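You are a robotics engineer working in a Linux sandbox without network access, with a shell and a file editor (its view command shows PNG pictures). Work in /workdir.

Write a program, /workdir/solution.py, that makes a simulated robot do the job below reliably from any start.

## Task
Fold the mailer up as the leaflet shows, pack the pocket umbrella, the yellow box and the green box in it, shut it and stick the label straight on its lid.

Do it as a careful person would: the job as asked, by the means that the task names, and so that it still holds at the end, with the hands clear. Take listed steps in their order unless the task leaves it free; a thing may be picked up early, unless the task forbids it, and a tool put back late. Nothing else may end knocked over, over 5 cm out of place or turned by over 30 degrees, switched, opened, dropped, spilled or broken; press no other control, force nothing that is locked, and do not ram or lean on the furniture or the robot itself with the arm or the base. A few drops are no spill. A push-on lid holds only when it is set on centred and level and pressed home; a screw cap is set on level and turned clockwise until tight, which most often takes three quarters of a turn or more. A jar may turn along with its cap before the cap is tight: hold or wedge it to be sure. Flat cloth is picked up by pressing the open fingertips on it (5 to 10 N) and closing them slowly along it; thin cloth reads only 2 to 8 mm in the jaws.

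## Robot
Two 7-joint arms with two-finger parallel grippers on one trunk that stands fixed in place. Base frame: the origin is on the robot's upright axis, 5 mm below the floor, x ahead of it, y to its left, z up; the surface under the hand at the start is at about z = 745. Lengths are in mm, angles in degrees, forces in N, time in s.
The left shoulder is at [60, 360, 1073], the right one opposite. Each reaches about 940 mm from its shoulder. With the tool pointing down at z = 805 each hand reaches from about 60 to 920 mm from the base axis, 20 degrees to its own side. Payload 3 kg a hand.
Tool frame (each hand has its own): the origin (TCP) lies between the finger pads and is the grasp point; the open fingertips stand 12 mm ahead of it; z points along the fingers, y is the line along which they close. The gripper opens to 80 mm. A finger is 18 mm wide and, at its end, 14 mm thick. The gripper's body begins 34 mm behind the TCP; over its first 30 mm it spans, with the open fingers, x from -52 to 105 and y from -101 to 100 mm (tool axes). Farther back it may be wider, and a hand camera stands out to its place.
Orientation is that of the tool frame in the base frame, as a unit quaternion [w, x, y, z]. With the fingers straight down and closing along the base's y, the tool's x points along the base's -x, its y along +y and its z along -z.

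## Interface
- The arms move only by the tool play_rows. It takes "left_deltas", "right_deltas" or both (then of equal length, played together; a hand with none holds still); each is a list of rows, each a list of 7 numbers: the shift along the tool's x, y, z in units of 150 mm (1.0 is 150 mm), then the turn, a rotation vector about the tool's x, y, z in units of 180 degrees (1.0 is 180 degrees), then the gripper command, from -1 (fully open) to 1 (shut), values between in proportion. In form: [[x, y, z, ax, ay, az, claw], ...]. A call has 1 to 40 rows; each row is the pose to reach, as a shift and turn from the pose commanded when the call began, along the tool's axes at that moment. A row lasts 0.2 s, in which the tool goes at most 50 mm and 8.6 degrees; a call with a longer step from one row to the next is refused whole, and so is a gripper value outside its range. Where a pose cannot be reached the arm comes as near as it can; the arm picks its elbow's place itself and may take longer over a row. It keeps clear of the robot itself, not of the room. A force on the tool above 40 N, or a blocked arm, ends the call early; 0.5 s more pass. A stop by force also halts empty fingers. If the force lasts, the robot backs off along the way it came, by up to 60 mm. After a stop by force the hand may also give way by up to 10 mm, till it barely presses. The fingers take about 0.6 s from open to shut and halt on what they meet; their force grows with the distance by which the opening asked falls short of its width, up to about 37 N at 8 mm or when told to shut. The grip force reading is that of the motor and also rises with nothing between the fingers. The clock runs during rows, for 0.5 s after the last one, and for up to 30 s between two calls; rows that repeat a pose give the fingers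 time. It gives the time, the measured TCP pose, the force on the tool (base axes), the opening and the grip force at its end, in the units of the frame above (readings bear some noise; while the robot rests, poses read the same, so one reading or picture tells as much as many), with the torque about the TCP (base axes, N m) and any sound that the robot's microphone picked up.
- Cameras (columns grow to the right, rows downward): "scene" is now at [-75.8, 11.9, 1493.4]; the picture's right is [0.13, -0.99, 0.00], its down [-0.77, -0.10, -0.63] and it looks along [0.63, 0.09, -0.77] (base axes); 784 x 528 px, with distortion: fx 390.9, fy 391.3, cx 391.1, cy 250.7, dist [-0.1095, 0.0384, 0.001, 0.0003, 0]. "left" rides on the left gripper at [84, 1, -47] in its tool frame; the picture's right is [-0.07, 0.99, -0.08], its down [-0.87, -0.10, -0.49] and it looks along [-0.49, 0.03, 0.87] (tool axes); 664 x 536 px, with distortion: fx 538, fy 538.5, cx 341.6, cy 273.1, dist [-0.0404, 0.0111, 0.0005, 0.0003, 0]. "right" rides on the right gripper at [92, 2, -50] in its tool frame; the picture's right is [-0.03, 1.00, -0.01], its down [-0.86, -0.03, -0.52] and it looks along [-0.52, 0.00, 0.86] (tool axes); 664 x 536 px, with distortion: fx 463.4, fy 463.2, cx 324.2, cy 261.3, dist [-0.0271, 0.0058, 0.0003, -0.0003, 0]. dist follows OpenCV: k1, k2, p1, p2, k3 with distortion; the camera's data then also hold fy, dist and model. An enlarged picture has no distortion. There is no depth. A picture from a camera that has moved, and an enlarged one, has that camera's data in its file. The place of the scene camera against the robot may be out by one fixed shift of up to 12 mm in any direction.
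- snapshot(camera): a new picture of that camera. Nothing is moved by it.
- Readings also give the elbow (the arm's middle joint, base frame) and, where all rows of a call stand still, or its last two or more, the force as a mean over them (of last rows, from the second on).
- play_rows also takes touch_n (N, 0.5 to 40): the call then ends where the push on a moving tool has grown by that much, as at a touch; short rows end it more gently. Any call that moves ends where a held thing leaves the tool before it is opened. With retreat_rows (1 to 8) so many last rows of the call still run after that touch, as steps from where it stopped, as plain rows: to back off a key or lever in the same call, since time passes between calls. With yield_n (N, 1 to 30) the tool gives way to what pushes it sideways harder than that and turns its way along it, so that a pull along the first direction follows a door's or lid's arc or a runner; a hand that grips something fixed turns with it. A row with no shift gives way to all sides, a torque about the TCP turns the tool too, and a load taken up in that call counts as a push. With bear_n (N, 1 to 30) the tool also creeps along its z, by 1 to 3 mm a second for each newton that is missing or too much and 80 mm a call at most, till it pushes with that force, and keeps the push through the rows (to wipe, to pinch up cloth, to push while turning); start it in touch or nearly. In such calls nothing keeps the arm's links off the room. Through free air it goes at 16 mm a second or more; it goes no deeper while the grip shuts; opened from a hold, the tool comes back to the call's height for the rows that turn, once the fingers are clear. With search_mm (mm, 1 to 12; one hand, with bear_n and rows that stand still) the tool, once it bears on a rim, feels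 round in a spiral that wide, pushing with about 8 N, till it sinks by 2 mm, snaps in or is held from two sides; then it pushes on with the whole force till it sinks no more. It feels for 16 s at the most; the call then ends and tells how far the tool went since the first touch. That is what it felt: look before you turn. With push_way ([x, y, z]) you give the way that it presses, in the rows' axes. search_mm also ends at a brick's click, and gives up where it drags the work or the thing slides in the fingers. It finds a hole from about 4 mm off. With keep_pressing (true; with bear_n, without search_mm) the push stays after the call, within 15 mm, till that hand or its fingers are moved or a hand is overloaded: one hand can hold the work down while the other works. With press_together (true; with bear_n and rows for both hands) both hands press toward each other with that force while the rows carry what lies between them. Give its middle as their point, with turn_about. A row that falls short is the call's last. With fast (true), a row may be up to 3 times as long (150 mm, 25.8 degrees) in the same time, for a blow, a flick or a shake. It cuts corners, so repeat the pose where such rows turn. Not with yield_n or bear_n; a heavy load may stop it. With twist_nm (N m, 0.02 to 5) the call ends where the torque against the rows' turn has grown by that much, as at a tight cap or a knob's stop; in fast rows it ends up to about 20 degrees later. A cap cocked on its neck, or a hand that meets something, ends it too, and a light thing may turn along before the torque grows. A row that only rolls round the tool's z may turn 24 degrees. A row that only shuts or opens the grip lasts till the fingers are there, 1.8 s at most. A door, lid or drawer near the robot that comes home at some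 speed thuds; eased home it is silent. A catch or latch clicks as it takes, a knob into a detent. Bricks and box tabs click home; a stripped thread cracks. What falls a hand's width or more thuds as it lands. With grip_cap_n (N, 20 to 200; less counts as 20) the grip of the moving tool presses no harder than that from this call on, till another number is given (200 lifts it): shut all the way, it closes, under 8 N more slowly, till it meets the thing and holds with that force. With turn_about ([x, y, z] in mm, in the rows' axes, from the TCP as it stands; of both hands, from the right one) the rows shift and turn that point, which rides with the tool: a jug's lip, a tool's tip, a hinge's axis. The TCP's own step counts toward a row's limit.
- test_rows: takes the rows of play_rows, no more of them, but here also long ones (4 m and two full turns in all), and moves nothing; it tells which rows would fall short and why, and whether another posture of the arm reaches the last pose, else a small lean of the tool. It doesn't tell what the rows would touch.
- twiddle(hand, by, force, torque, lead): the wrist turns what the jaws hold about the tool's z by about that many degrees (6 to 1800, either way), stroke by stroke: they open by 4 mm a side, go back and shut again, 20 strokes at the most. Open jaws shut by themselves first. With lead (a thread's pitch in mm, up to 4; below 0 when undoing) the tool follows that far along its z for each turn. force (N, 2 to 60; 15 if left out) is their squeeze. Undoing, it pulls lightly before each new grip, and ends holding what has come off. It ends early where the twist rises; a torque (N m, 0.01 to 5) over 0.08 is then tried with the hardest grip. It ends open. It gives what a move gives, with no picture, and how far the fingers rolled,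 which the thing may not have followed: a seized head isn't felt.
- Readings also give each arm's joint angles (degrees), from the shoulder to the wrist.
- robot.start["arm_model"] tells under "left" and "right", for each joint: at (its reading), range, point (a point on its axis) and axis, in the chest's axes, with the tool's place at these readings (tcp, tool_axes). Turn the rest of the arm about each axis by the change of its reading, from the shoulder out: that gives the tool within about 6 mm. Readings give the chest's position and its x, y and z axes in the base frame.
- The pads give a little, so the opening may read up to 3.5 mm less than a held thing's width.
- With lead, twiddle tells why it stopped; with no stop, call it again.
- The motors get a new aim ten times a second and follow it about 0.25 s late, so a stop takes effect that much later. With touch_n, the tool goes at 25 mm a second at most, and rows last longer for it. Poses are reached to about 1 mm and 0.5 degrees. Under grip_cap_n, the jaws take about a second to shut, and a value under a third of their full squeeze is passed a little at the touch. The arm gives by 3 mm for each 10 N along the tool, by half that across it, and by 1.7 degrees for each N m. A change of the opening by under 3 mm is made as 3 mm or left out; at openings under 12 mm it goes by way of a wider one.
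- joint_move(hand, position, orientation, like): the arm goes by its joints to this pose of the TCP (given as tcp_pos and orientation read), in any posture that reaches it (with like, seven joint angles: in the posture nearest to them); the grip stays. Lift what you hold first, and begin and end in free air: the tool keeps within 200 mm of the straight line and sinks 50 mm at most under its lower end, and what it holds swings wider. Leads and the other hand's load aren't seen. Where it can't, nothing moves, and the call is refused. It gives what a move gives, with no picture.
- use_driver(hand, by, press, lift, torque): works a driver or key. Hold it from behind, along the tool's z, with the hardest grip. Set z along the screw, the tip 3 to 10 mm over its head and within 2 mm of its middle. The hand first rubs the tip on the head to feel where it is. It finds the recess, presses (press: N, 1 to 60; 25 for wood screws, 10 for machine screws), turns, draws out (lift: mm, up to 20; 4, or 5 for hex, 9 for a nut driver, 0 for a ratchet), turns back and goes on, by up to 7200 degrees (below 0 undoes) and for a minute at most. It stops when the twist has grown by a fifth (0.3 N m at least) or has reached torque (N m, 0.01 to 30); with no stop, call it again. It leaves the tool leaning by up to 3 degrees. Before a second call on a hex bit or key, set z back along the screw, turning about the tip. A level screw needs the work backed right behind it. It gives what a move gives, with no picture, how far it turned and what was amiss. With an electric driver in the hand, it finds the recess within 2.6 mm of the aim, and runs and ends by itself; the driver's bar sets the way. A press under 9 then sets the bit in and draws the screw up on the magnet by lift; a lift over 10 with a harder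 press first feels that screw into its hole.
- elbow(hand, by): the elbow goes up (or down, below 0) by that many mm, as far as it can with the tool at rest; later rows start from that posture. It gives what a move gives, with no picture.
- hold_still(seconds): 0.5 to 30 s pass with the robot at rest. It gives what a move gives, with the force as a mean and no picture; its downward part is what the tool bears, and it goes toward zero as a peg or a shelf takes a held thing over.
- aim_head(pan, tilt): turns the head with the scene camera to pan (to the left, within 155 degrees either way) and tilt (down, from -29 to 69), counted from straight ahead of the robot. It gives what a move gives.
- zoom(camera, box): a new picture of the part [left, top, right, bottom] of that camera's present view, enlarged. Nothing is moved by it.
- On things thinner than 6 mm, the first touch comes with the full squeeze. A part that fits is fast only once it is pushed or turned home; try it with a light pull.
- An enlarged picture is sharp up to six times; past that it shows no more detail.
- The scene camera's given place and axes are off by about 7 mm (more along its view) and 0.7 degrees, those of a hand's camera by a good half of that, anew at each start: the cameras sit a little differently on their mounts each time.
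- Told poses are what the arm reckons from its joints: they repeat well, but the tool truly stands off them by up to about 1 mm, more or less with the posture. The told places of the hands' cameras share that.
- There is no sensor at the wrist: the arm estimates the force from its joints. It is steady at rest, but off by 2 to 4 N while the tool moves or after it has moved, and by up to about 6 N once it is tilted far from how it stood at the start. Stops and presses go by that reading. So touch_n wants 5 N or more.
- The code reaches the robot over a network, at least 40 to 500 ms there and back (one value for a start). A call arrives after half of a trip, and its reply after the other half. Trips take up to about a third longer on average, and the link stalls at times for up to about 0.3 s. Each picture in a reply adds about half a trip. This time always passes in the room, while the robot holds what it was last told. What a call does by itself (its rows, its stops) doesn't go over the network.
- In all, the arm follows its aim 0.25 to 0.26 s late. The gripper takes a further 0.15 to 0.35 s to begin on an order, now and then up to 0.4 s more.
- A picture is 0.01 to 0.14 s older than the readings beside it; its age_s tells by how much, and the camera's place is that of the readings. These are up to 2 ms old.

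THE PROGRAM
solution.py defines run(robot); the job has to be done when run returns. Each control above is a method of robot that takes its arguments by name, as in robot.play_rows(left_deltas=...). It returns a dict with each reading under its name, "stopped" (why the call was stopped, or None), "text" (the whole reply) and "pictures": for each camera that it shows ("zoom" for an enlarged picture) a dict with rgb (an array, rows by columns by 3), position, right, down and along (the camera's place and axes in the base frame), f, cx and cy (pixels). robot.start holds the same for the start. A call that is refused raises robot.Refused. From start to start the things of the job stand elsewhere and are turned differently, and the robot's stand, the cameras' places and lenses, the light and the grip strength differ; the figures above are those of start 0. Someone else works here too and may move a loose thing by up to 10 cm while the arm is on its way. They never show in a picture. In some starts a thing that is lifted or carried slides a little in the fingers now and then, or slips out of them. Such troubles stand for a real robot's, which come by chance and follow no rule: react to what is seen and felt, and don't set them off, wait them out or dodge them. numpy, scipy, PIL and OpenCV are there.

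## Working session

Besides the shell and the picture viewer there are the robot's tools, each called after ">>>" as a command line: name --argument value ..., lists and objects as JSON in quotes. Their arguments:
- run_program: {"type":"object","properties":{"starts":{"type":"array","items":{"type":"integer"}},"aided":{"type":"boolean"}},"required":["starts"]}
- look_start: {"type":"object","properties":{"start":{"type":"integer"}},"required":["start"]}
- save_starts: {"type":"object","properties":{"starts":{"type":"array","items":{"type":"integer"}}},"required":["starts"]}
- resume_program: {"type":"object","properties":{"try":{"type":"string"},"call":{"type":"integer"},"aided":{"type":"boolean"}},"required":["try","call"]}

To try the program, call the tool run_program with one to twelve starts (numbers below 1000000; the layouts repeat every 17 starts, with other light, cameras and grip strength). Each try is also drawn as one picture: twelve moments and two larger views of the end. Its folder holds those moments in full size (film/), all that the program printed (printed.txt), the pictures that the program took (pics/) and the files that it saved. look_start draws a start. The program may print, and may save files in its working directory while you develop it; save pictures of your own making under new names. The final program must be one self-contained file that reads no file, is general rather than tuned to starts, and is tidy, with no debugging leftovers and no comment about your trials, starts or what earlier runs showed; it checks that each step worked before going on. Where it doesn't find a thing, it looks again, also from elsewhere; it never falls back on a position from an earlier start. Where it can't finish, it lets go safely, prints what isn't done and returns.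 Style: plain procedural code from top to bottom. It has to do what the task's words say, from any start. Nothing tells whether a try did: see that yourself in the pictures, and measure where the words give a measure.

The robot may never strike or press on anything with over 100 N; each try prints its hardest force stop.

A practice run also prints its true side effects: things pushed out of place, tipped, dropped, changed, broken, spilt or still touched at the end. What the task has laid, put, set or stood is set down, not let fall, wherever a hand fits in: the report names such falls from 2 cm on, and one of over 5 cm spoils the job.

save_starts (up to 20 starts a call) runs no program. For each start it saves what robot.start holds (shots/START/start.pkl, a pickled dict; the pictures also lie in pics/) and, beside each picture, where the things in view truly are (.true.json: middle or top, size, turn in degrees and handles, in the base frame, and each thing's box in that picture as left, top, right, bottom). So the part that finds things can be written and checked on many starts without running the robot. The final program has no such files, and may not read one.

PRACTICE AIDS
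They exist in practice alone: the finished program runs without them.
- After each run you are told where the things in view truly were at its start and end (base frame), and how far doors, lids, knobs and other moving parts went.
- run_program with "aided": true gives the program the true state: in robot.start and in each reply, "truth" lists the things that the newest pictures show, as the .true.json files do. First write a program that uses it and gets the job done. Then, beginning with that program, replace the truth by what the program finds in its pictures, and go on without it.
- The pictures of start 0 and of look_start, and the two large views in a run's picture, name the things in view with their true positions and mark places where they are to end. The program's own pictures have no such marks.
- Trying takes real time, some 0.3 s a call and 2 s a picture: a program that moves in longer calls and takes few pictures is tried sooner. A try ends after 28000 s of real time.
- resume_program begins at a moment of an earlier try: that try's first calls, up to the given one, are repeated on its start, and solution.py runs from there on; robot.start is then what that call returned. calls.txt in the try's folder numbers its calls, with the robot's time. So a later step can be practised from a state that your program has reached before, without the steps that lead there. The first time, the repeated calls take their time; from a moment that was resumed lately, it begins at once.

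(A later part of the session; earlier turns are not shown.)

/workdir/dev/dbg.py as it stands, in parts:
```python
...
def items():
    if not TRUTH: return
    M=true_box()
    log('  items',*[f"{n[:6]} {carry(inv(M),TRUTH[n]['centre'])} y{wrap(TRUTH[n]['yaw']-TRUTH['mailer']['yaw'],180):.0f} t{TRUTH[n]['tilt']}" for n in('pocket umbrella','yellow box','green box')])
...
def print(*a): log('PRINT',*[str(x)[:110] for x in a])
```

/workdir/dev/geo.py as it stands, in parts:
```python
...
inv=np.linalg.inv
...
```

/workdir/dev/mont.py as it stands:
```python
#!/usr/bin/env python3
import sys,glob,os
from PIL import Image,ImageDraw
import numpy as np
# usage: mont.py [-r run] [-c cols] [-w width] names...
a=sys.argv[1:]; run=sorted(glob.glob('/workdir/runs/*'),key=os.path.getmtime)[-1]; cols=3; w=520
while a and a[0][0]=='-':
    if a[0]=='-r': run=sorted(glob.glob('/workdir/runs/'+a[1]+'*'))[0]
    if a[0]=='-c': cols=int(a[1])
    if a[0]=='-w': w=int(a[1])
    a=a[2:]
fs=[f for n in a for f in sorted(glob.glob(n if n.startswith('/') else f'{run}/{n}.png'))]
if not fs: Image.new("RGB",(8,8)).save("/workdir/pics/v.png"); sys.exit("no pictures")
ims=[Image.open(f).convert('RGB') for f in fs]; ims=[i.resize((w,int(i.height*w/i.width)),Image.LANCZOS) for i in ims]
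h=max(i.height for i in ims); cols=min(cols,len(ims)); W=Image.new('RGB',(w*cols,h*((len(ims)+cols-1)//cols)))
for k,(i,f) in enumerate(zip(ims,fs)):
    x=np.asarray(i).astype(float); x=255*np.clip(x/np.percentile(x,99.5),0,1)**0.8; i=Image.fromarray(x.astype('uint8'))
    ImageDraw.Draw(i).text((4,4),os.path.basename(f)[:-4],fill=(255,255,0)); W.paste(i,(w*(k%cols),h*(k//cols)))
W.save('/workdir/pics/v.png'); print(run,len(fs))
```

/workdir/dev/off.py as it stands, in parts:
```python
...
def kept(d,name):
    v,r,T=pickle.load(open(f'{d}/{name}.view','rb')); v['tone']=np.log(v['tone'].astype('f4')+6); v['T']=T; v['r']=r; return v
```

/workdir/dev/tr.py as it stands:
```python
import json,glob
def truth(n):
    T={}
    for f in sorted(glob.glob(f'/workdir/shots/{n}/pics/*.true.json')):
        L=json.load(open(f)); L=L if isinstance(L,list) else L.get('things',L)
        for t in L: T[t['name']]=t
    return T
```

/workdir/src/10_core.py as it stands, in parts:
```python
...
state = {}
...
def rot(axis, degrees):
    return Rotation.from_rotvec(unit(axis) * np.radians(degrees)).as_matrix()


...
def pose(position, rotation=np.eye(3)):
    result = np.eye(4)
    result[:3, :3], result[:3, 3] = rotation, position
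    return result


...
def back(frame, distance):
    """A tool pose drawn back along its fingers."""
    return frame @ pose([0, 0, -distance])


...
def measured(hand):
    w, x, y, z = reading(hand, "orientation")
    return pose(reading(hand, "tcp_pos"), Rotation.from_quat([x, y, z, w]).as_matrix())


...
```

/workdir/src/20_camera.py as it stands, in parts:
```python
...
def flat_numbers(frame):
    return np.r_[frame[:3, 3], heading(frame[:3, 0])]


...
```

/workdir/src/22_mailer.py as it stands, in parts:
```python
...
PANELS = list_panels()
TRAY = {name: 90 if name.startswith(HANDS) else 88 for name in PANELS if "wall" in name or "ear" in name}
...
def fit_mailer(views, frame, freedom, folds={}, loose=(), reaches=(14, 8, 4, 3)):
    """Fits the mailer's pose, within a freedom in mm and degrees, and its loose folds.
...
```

```bash
cd /workdir && ls runs/121_start4 runs/121_start8; cat runs/121_start4/log.txt | cut -c1-400; cat runs/121_start8/log.txt | cut -c1-400; cat dev/t44.py; cat dev/off.py
```

```text
runs/121_start4:
01door0.png
01door0.view
02upright0.png
02upright0.view
03exc0.png
03exc0.view
calls.txt
clear_room.state
film
film.png
fold_all_ears.state
log.txt
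pics
printed.txt
raise_walls.state
solution.py
survey.state
turn_blank.state

runs/121_start8:
01exc0.png
01exc0.view
calls.txt
clear_room.state
film
film.png
log.txt
pics
printed.txt
solution.py
survey.state
turn_blank.state
#31 cal [505. 141. -97.] 0 err [-0.3  0.5  0.5 -0.2]
[40 survey] [83 clear_room] #87 blank [505. 141. -97.] 0.96 err [-0.3  0.5  0.5 -0.1]
#100 blank [418.  70. -88.] 0.92 err [-1.5 -0.7  0.5 -0.6]
[100 turn_blank] [114 raise_walls] [139 fold_all_ears]  #167 roll_side r e[33.8 28.3] F[-2  1  5] g51.8[ 29  27  12 127  60  13 -13] stopped in row 11 (right hand): force at 50 N (the 
EXC Trouble('the right arm stopped: stopped in row 11 (right hand): the force on the tool passed its limit at 50 N (the readings are from after the stop); the commanded pose is now the measured one') [('run', 1750), ('steps', 1733), ('fold_right_side', 1284), ('roll_side', 1230), ('move', 208)]
#169 pic 03exc f=52.9 beL=80.8 feL=109.6 feR=107.3 H3R=7.5 H1R=92.2 H2R=54.7 ('at', [-24, -1, 4], 0)
#29 cal [425. -41. -76.] 0 err [ 0.5  1.  -0.   0.2]
[38 survey] [79 clear_room] #83 blank [425. -41. -76.] 0.87 err [ 0.7  1.  -0.   0.3]
#96 blank [341.  66. -86.] 0.88 err [ 0.3  0.7 -0.   0.4]
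[96 turn_blank]  #112 raise_walls r e[11.5 15.4] F[-1  2 15] g3.8[159  84 -70 148 102  59 -83] out of reach ["right hand out of reach, approached as far as the arm can: row 5 (row 5: the arm would meet the robot's body; short by 3.0 mm and 4.0 degrees)"]
EXC Trouble('the right arm stopped: out of reach') [('run', 1750), ('steps', 1733), ('raise_walls', 1121), ('move', 208)]
#114 pic 01exc b=56.7 f=70.0 ('at', [1, 7, 0], 0)
exec(open('off.py').read())
import glob
for f in sorted(glob.glob('/workdir/runs/11[012]_*/01upright0.view')):
    v,r,T=pickle.load(open(f,'rb')); t=T['mailer']; M=pose([*t['centre'][:2],t['foot_top_z'][0]],rot(Z,t['yaw']))
    print(f[14:25],flat_numbers(inv(v['state']['box'])@M).round(1),t['tilt'],{k[7:]:x['now'] for k,x in T.items() if 'now' in x and x['now']>3},np.round(np.array(r['right_wrist_force'])@M[:3,:3]))
# load src for offline use, with geo as G
import sys,glob; sys.path.insert(0,'/workdir/dev')
import geo as G
for f in sorted(glob.glob('/workdir/src/*.py')): exec(open(f).read())
def check(hand,path,q=None):
    out=G.follow(hand,[p[0] if isinstance(p,tuple) else p for p in path],q); sh=np.array([60,-360*SIDE[hand],1073])
    d=[norm(G.fk(hand,q)[1][4]-sh) for q,e in out]
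    return f"err {max(e for q,e in out):.0f} margin {min(G.margin(hand,q) for q,e in out):.0f} wrist {min(d):.0f}-{max(d):.0f} q0 {out[0][0]} q1 {out[-1][0]}"
import pickle,time,os
from tr import truth
from PIL import Image
state['mount']={c:np.eye(4) for c in('scene','left','right')}
NS=sorted(int(d) for d in os.listdir('/workdir/shots'))
def shot(n): s=pickle.load(open(f'/workdir/shots/{n}/start.pkl','rb')); return {c:view_of(p,c) for c,p in s['pictures'].items()}
_T={}
def layout(n):
    if n%17 not in _T:
        _T[n%17]={}
        for m in NS:
            if m%17==n%17: _T[n%17].update(truth(m))
    return _T[n%17]
def tpose(t): return flat_pose(*t['centre'][:2],t['foot_top_z'][0],t['yaw'])
def rgb(view):
    x=np.exp(view['tone'])-6; return np.ascontiguousarray((255*np.clip(x/np.percentile(x,99),0,1)**.8).astype('u1'))
def tiles(ims,cols=4,w=400):
    ims=[cv2.resize(i,(w,int(i.shape[0]*w/i.shape[1])),interpolation=cv2.INTER_AREA) for i in ims]; h=max(i.shape[0] for i in ims)
    G.show([np.pad(i,((0,h-i.shape[0]),(0,0),(0,0))) for i in ims],cols)
np.set_printoptions(precision=1,suppress=True,linewidth=200)
def runs(p): return sorted(glob.glob(f'/workdir/runs/{p}*'))
def kept(d,name):
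    v,r,T=pickle.load(open(f'{d}/{name}.view','rb')); v['tone']=np.log(v['tone'].astype('f4')+6); v['T']=T; v['r']=r; return v
```

```bash
cd /workdir/dev && cat > t50.py <<'E'
exec(open('off.py').read())
import glob
for f in sorted(glob.glob('/workdir/runs/1[12]*_*/*upright0.view')+glob.glob('/workdir/runs/12*_*/*door0.view')):
    v,r,T=pickle.load(open(f,'rb')); t=T['mailer']; M=pose([*t['centre'][:2],t['foot_top_z'][0]],rot(Z,t['yaw']))
    print(f[14:-6],flat_numbers(v['state']['box']).round()[[0,1,3]],flat_numbers(inv(v['state']['box'])@M).round(1),t['tilt'],{k[7:]:x['now'] for k,x in T.items() if 'now' in x and x['now']>3})
E
python3 t50.py | cut -c1-330; cd ..; python3 dev/mont.py -c 3 -w 520 /workdir/runs/121_start4/01door0.png /workdir/runs/121_start4/02upright0.png /workdir/runs/121_start4/03exc0.png /workdir/runs/121_start16/01door0.png /workdir/runs/121_start16/02upright0.png /workdir/runs/121_start11/02upright0.png
```

```text
110_start3/02upright [522.  79. -90.] [ 2.  1. -1.  0.] 0 {'right back ear': 87.5, 'left front ear': 80.2, 'left outer wall': 19.6, 'right front ear': 87.9, 'back wall': 89.1, 'front wall': 87.6, 'left back ear': 79.2}
110_start6/04upright [524.  49. -90.] [ 1.3  0.2 -0.8  0. ] 0 {'front wall': 88.2, 'right front ear': 83.1, 'left front ear': 80.2, 'left outer wall': 20.2, 'back wall': 89.2, 'right back ear': 84.9, 'left back ear': 80.2}
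110_start7/02upright [524.  26. -90.] [1.4 2.3 0.1 0. ] 0 {'right back ear': 85.9, 'left front ear': 80.6, 'back wall': 89.1, 'front wall': 87.7, 'left outer wall': 23.9, 'left back ear': 81.6, 'right front ear': 87.9}
110_start9/02upright [548. 163. -90.] [ 0.9 -0.6  0.1  0. ] 0 {'left back ear': 82.1, 'left outer wall': 25.6, 'left front ear': 80.7, 'back wall': 89.3, 'right back ear': 89.7, 'right front ear': 86.5, 'front wall': 88.1}
111_start13/01upright [570.   1. -90.] [ 1.8 -0.1 -0.6  0. ] 0 {'right front ear': 88.3, 'left back ear': 82.8, 'back wall': 48.3, 'right back ear': 86.1, 'left outer wall': 32.1, 'front wall': 87.8, 'left front ear': 83.1}
111_start14/02upright [509.  55. -95.] [ 1.  -2.3  0.5  0. ] 0 {'right back ear': 89.6, 'back wall': 47.8, 'right front ear': 86.2, 'left back ear': 85.5, 'left outer wall': 29.5, 'left front ear': 81.9, 'front wall': 87.9}
111_start15/01upright [518.   3. -90.] [ 3.   0.5 -0.9  0. ] 0 {'left front ear': 80.2, 'left outer wall': 23.1, 'left back ear': 80.3, 'front wall': 88.0, 'back wall': 47.9, 'right front ear': 89.3, 'right back ear': 87.1}
112_start10/01upright [529.  38. -85.] [-6.3  1.2 -0.7 -0. ] 1 {'right back ear': 77.2, 'left back ear': 77.6, 'right front ear': 81.7, 'left outer wall': 25.6, 'back wall': 48.1, 'left front ear': 82.7, 'front wall': 88.1}
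112_start11/01upright [ 475.  196. -100.] [-8.7  3.1 -1.2 -1. ] 0 {'front wall': 74.2, 'right front ear': 91.0, 'left front ear': 83.1, 'left outer wall': 32.8, 'left back ear': 87.9, 'back wall': 49.7, 'right back ear': 77.5}
112_start5/01upright [518.  -6. -90.] [-1.9  0.5 -0.6  0. ] 0 {'right front ear': 81.7, 'left back ear': 77.8, 'front wall': 88.0, 'back wall': 48.8, 'left outer wall': 15.6, 'right back ear': 82.5, 'left front ear': 82.5}
118_start11/02upright [ 475.  196. -100.] [-0.7 -1.5 -0.8  0. ] 0 {'front wall': 87.7, 'right front ear': 85.6, 'left front ear': 81.7, 'left outer wall': 24.9, 'left back ear': 82.6, 'back wall': 48.7, 'right back ear': 88.0}
118_start12/01upright [523.  44. -90.] [-0.5  0.7 -0.6  0. ] 0 {'left back ear': 79.9, 'right back ear': 85.8, 'left outer wall': 21.6, 'left front ear': 81.1, 'back wall': 50.1, 'right front ear': 84.9, 'front wall': 87.7}
118_start16/02upright [510.  44. -90.] [ 1.5 -2.3 -0.9  0. ] 0 {'right front ear': 86.7, 'left back ear': 82.2, 'right back ear': 84.8, 'front wall': 88.0, 'back wall': 50.9, 'left front ear': 81.3}
118_start6/01upright [524.  49. -90.] [ 1.2  2.2 -0.5  0. ] 0 {'front wall': 87.5, 'right front ear': 84.4, 'left front ear': 81.0, 'left outer wall': 21.3, 'back wall': 48.1, 'right back ear': 86.1, 'left back ear': 81.2}
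118_start9/01upright [547. 162. -90.] [ 0.7 -0.8  0.4  0. ] 0 {'left back ear': 83.4, 'left outer wall': 27.4, 'left front ear': 80.8, 'back wall': 49.4, 'right back ear': 88.1, 'right front ear': 86.4, 'front wall': 87.5}
121_start11/01door [ 475.  196. -100.] [-0.4  2.5 -0.8  1. ] 2 {'front wall': 85.9, 'right front ear': 84.0, 'left front ear': 83.1, 'right outer wall': 33.9, 'left back ear': 80.7, 'back wall': 49.2, 'right back ear': 80.0}
121_start11/02upright [ 475.  196. -100.] [ 1.4 -2.2 -0.8  0. ] 0 {'front wall': 87.8, 'right front ear': 83.9, 'left front ear': 83.3, 'right outer wall': 27.5, 'left back ear': 84.3, 'back wall': 49.5, 'right back ear': 82.1}
121_start11/03door [ 475.  196. -100.] [ 3.9  1.3 -0.8 -1. ] 0 {'front wall': 88.0, 'right front ear': 89.5, 'left front ear': 83.3, 'right outer wall': 89.5, 'right wall top': 88.4, 'left outer wall': 32.6, 'right inner wall': 90.9, 'left back ear': 81.1, 'back wall': 89.0, 'right back ear': 89.5}
121_start16/02door [510.  45. -90.] [ 1.6  1.  -0.9  0. ] 0 {'right front ear': 80.8, 'right outer wall': 32.6, 'left back ear': 79.8, 'right back ear': 81.0, 'front wall': 87.3, 'back wall': 48.0, 'left front ear': 80.1}
121_start16/03upright [510.  45. -90.] [ 0.6 -2.  -0.9  1. ] 0 {'right front ear': 79.6, 'right outer wall': 20.8, 'left back ear': 84.5, 'right back ear': 80.1, 'front wall': 87.5, 'back wall': 48.5, 'left front ear': 81.3}
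121_start16/04door [510.  45. -90.] [ 2.6 -0.  -0.9 -1. ] 1 {'right inner wall': 89.8, 'right front ear': 89.5, 'right wall top': 89.5, 'right outer wall': 89.5, 'left back ear': 80.2, 'right back ear': 89.5, 'front wall': 88.2, 'back wall': 89.2, 'left outer wall': 31.2, 'left front ear': 81.9}
121_start4/01door [509. 100. -95.] [ 1.8  2.3 -0.5  1. ] 1 {'right front ear': 81.2, 'right outer wall': 34.1, 'left front ear': 81.3, 'right back ear': 82.9, 'front wall': 86.9, 'left back ear': 80.5, 'back wall': 48.0}
121_start4/02upright [509. 100. -95.] [ 2.   0.3 -0.5  1. ] 0 {'right front ear': 81.2, 'right outer wall': 31.8, 'left front ear': 91.8, 'right back ear': 86.9, 'front wall': 87.4, 'left back ear': 84.6, 'back wall': 48.4}
/workdir/runs/121_start11 4
```

View /workdir/pics/v.png

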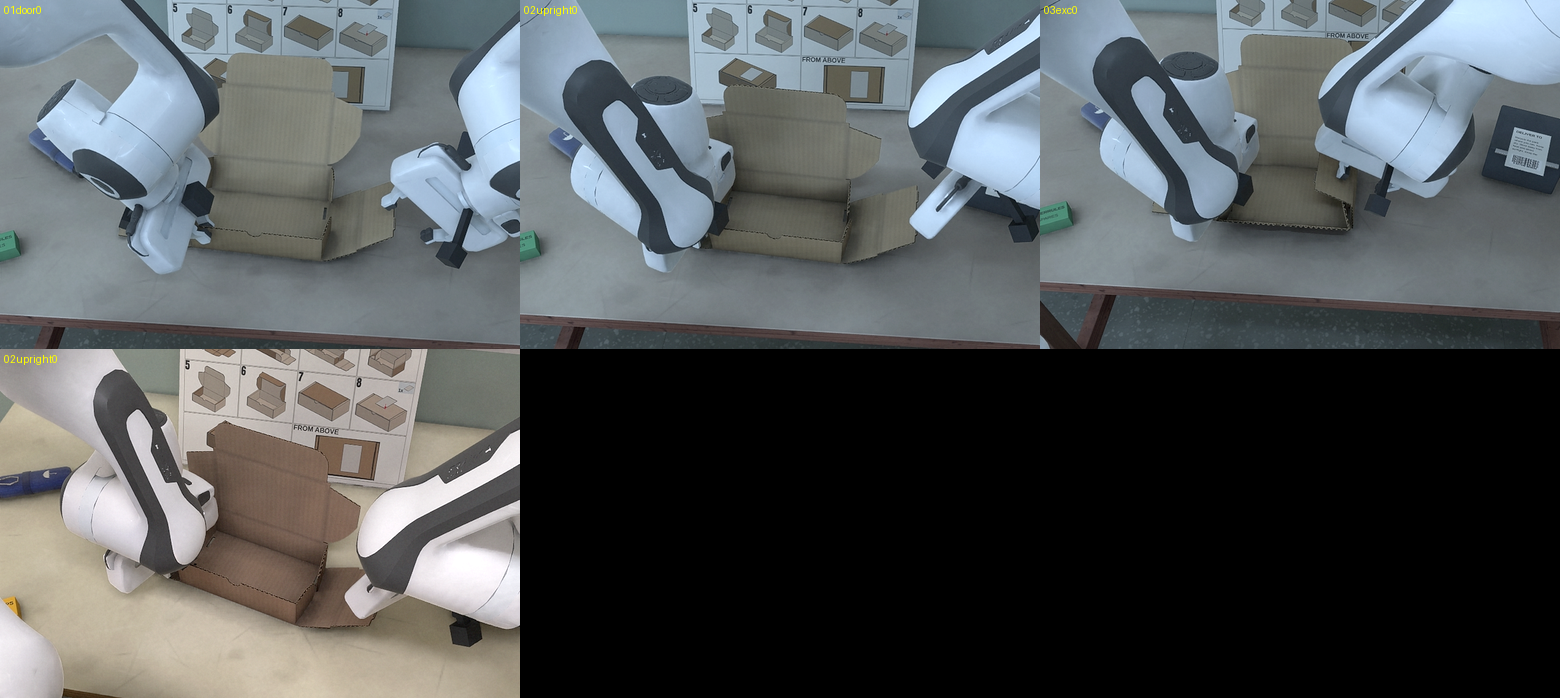

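```bash
cd /workdir/dev && cat > t50.py <<'E'
exec(open('off.py').read())
import glob
for f in sorted(glob.glob('/workdir/runs/1[12]*_*/*upright0.view')):
    v,r,T=pickle.load(open(f,'rb')); t=T['mailer']; M=pose([*t['centre'][:2],t['foot_top_z'][0]],rot(Z,t['yaw']))
    h='left' if f[14:17]>='120' else 'right'
    state['readings']=r
    m=inv(M)@measured(h); a=inv(M)@v['state']['aim'][h]
    print(f[14:26],np.round(np.array(r[h+'_wrist_force'])@M[:3,:3]),np.array(r[h+'_wrist_torque'])@M[:3,:3],back(m,34)[:3,3],back(a,34)[:3,3],m[:3,2]*57,a[:3,2]*57,T[f'mailer {h} front ear']['now'],T[f'mailer {h} back ear']['now'])
E
python3 t50.py | cut -c1-330; sed -n 150,170p ../runs/121_start4/calls.txt | cut -c1-200
```

```text
110_start3/0 [ 1.  2. 13.] [ 0.5  0.7 -0.1] [118.1 -59.4  57.6] [119.  -61.   50.5] [ -0.   -1.1 -57. ] [  0.6  -2.4 -56.9] 87.9 87.5
110_start6/0 [ 3.  1. 15.] [0.7 0.5 0. ] [119.5 -57.7  56.9] [119.7 -60.2  50.3] [ -0.1  -0.8 -57. ] [  0.6  -2.4 -56.9] 83.1 84.9
110_start7/0 [ 4.  1. 14.] [ 0.5  0.4 -0. ] [118.9 -60.5  56.5] [119.6 -62.3  49.4] [ -0.2  -1.3 -57. ] [  0.6  -2.4 -56.9] 87.9 85.9
110_start9/0 [ 2. -1. 12.] [ 0.7  0.3 -0.1] [118.6 -58.3  56.2] [120.1 -59.4  49.4] [ -0.   -1.1 -57. ] [  0.6  -2.4 -56.9] 86.5 89.7
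111_start13/ [ 1.  2. 13.] [ 0.4  0.2 -0.1] [117.9 -57.9  56.5] [119.2 -59.9  50.1] [ -0.1  -0.8 -57. ] [  0.6  -2.4 -56.9] 88.3 86.1
111_start14/ [ 4.  4. 14.] [0.3 0.4 0.1] [119.4 -54.5  56.6] [120.  -57.7  49. ] [  0.   -1.1 -57. ] [  0.6  -2.4 -56.9] 86.2 89.6
111_start15/ [ 4. -0. 19.] [0.8 0.6 0.1] [117.1 -58.   57.3] [118.  -60.5  50.4] [ -0.3  -0.9 -57. ] [  0.6  -2.4 -56.9] 89.3 87.1
112_start10/ [-0.  0. 15.] [ 0.7  0.3 -0.3] [126.5 -59.7  56.2] [127.3 -61.2  50.2] [ -0.   -0.7 -57. ] [  0.6  -2.4 -56.9] 81.7 77.2
112_start11/ [-1.  2. 12.] [0.8 0.3 0.1] [129.  -60.   55.9] [130.8 -60.8  50.7] [ -0.1  -1.  -57. ] [  0.7  -2.4 -56.9] 91.0 77.5
112_start5/0 [ 1. -1. 15.] [ 0.9  0.3 -0.1] [121.3 -57.5  56.7] [122.9 -60.5  50.1] [  0.1  -1.  -57. ] [  0.6  -2.4 -56.9] 81.7 82.5
118_start11/ [-2.  2. 16.] [0.4 0.3 0. ] [119.3 -57.9  57.6] [121.7 -58.5  50.3] [ -0.3  -1.  -57. ] [  0.6  -2.4 -56.9] 85.6 88.0
118_start12/ [ 1.  3. 15.] [ 0.4  0.5 -0.2] [120.9 -57.8  56.5] [121.5 -60.7  50.1] [ -0.1  -1.1 -57. ] [  0.6  -2.4 -56.9] 84.9 85.8
118_start16/ [ 3. -0. 18.] [ 0.7  0.5 -0.2] [119.3 -54.8  56.9] [119.5 -57.7  50.4] [ -0.  -1. -57.] [  0.6  -2.4 -56.9] 86.7 84.8
118_start6/0 [ 3.  1. 16.] [0.7 0.4 0. ] [118.8 -59.3  57.2] [119.8 -62.2  50. ] [ -0.5  -1.2 -57. ] [  0.6  -2.4 -56.9] 84.4 86.1
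118_start9/0 [ 1.  2. 14.] [ 0.5  0.3 -0.1] [119.1 -57.2  56.3] [120.3 -59.2  49.1] [  0.1  -1.2 -57. ] [  0.6  -2.4 -56.9] 86.4 88.1
121_start11/ [ 0.  1. 16.] [ 0.5 -0.4  0. ] [-121.2  -56.3   56.8] [-122.4  -57.8   50.3] [ -0.   -0.8 -57. ] [ -0.6  -2.4 -56.9] 83.3 84.3
121_start16/ [-1. -1. 17.] [ 1.1 -0.4  0. ] [-122.2  -54.1   57.4] [-122.6  -55.8   50.4] [ -0.1  -0.9 -57. ] [ -0.7  -2.4 -56.9] 81.3 84.5
121_start4/0 [-1. -0. 14.] [ 0.9 -0.2  0. ] [-124.   -55.2   55.9] [-124.   -58.2   50. ] [ -0.1  -0.6 -57. ] [ -0.7  -2.4 -56.9] 91.8 84.6
150 310.3 s play_rows
151 312.0 s play_rows
152 313.6 s play_rows
153 314.7 s play_rows
154 316.2 s play_rows
155 318.6 s play_rows
156 320.3 s joint_move
157 324.2 s play_rows
158 329.9 s play_rows
159 331.1 s play_rows
160 332.6 s play_rows
161 334.9 s play_rows
162 335.1 s zoom
163 338.7 s joint_move
164 340.8 s play_rows
165 346.0 s play_rows
166 348.7 s play_rows
167 351.6 s play_rows
168 351.8 s snapshot
169 352.1 s zoom
```

```bash
cd /workdir/dev && cat > t51.py <<'E'
exec(open('off.py').read())
import glob
EARS={n:81 for n in PANELS if 'ear' in n}
for f in sorted(glob.glob('/workdir/runs/1[12]*_*/*upright0.view')+glob.glob('/workdir/runs/12*_*/*door0.view')):
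    v=kept(*f[:-5].rsplit('/',1)); T=v['T']; t=T['mailer']; M=pose([*t['centre'][:2],t['foot_top_z'][0]],rot(Z,t['yaw']))
    A={k[7:]:x['now'] for k,x in T.items() if 'now' in x}
    if f[14:17]=='110': continue
    door='right' if f[14:17]>='120' else 'left'
    folds={**EARS,'front wall':87,'back wall':48}
    if A.get('right wall top',0)>60: door='left'; folds.update({k:x for k,x in TRAY.items() if not k.startswith('left')})
    if 'upright' in f: folds['back wall']=85
    folds[door+' outer wall']=25
    loose=['front wall','back wall',door+' outer wall']
    t0=time.time()
    fr,fo,share=fit_mailer([v],v['state']['box'],[10,10,0,0,0,3],folds,loose,(25,14,8,4,3))
    print(f[14:-6],flat_numbers(inv(M)@fr).round(1),round(share,2),*[f"{k[:7]} {fo[k]:.0f}/{A.get(k)}" for k in loose],round(time.time()-t0,1))
E
python3 t51.py | cut -c1-230
```

```text
111_start13/01upright [ 0.3  1.   0.6 -0.4] 0.68 front w 101/87.8 back wa 89/48.3 left ou 33/32.1 0.2
111_start14/02upright [ 0.7  0.3 -0.5 -0.3] 0.61 front w 103/87.9 back wa 91/47.8 left ou 30/29.5 0.3
111_start15/01upright [-0.8 -0.5  0.9 -0.4] 0.65 front w 102/88.0 back wa 89/47.9 left ou 24/23.1 0.2
112_start10/01upright [-0.4  3.5  0.7 -0.1] 0.62 front w 100/88.1 back wa 82/48.1 left ou 26/25.6 0.3
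112_start11/01upright [-0.2  2.4  1.2 -0. ] 0.6 front w 62/74.2 back wa 92/49.7 left ou 33/32.8 0.2
112_start5/01upright [-0.1  0.1  0.6 -0. ] 0.65 front w 105/88.0 back wa 89/48.8 left ou 17/15.6 0.2
118_start11/02upright [-0.3  1.7  0.8 -0. ] 0.58 front w 116/87.7 back wa 89/48.7 left ou 26/24.9 0.2
118_start12/01upright [ 1.8  0.2  0.6 -0.2] 0.67 front w 100/87.7 back wa 89/50.1 left ou 22/21.6 0.2
118_start16/02upright [0.5 0.3 0.9 0.1] 0.66 front w 104/88.0 back wa 89/50.9 left ou 1/0.3 0.2
118_start6/01upright [-1.3 -0.5  0.5  1.1] 0.65 front w 100/87.5 back wa 89/48.1 left ou 23/21.3 0.2
118_start9/01upright [ 0.5  0.2 -0.4 -0.2] 0.65 front w 97/87.5 back wa 90/49.4 left ou 28/27.4 0.2
121_start11/01door [-0.2  3.5  0.8  0.8] 0.63 front w 130/85.9 back wa 48/49.2 right o 36/33.9 0.3
121_start11/02upright [-0.9  2.3  0.8  0.8] 0.65 front w 114/87.8 back wa 89/49.5 right o 28/27.5 0.2
121_start11/03door [-0.5  2.4  0.8  0.6] 0.51 front w 61/88.0 back wa 88/89.0 left ou 33/32.6 0.3
121_start16/02door [-1.   0.8  0.9  0.6] 0.61 front w 104/87.3 back wa 48/48.0 right o 33/32.6 0.2
121_start16/03upright [-0.2  0.9  0.9 -0.1] 0.68 front w 108/87.5 back wa 89/48.5 right o 21/20.8 0.2
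121_start16/04door [-19.6   0.8   0.9   0.2] 0.35 front w 108/88.2 back wa 88/89.2 left ou 39/31.2 0.4
121_start4/01door [-1.2  0.7  0.5 -0.6] 0.64 front w 102/86.9 back wa 48/48.0 right o 35/34.1 0.2
121_start4/02upright [-0.1 -1.4  0.5 -1. ] 0.66 front w 111/87.4 back wa 92/48.4 right o 33/31.8 0.3
```

```bash
cd /workdir/dev && sed -i "s/loose=\['front wall','back wall',door/loose=['back wall',door/; s/\[10,10,0,0,0,3\],folds,loose,(25,14,8,4,3)/[10,10,0,0,0,3],folds,loose,(14,8,4,3)/" t51.py && python3 t51.py | cut -c1-230
```

```text
111_start13/01upright [ 0.3  1.2  0.6 -0.4] 0.68 back wa 89/48.3 left ou 33/32.1 0.2
111_start14/02upright [ 0.7  0.4 -0.5 -0.3] 0.61 back wa 91/47.8 left ou 30/29.5 0.2
111_start15/01upright [-0.8 -0.3  0.9 -0.4] 0.65 back wa 89/47.9 left ou 24/23.1 0.2
112_start10/01upright [-0.5  3.6  0.7 -0.1] 0.62 back wa 82/48.1 left ou 26/25.6 0.2
112_start11/01upright [-0.2  2.3  1.2 -0.1] 0.58 back wa 92/49.7 left ou 33/32.8 0.2
112_start5/01upright [-0.1  0.3  0.6 -0. ] 0.65 back wa 89/48.8 left ou 17/15.6 0.2
118_start11/02upright [-0.4  1.9  0.8 -0. ] 0.59 back wa 89/48.7 left ou 25/24.9 0.2
118_start12/01upright [ 1.8  0.4  0.6 -0.2] 0.67 back wa 89/50.1 left ou 22/21.6 0.2
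118_start16/02upright [0.5 0.4 0.9 0.1] 0.66 back wa 90/50.9 left ou 1/0.3 0.2
118_start6/01upright [-1.3 -0.3  0.5  1.1] 0.65 back wa 89/48.1 left ou 23/21.3 0.2
118_start9/01upright [ 0.5  0.3 -0.4 -0.2] 0.65 back wa 90/49.4 left ou 28/27.4 0.2
121_start11/01door [-0.3  3.9  0.8  0.8] 0.62 back wa 48/49.2 right o 35/33.9 0.2
121_start11/02upright [-1.   2.5  0.8  0.8] 0.64 back wa 89/49.5 right o 27/27.5 0.2
121_start11/03door [-0.6  2.4  0.8  0.5] 0.48 back wa 88/89.0 left ou 33/32.6 0.2
121_start16/02door [-1.1  1.   0.9  0.6] 0.61 back wa 48/48.0 right o 33/32.6 0.2
121_start16/03upright [-0.2  1.1  0.9 -0.1] 0.67 back wa 89/48.5 right o 21/20.8 0.2
121_start16/04door [-0.   0.9  0.9  0. ] 0.53 back wa 88/89.2 left ou 31/31.2 0.2
121_start4/01door [-1.3  0.9  0.5 -0.6] 0.64 back wa 48/48.0 right o 35/34.1 0.2
121_start4/02upright [-0.1 -1.2  0.5 -1.1] 0.66 back wa 92/48.4 right o 33/31.8 0.2
```

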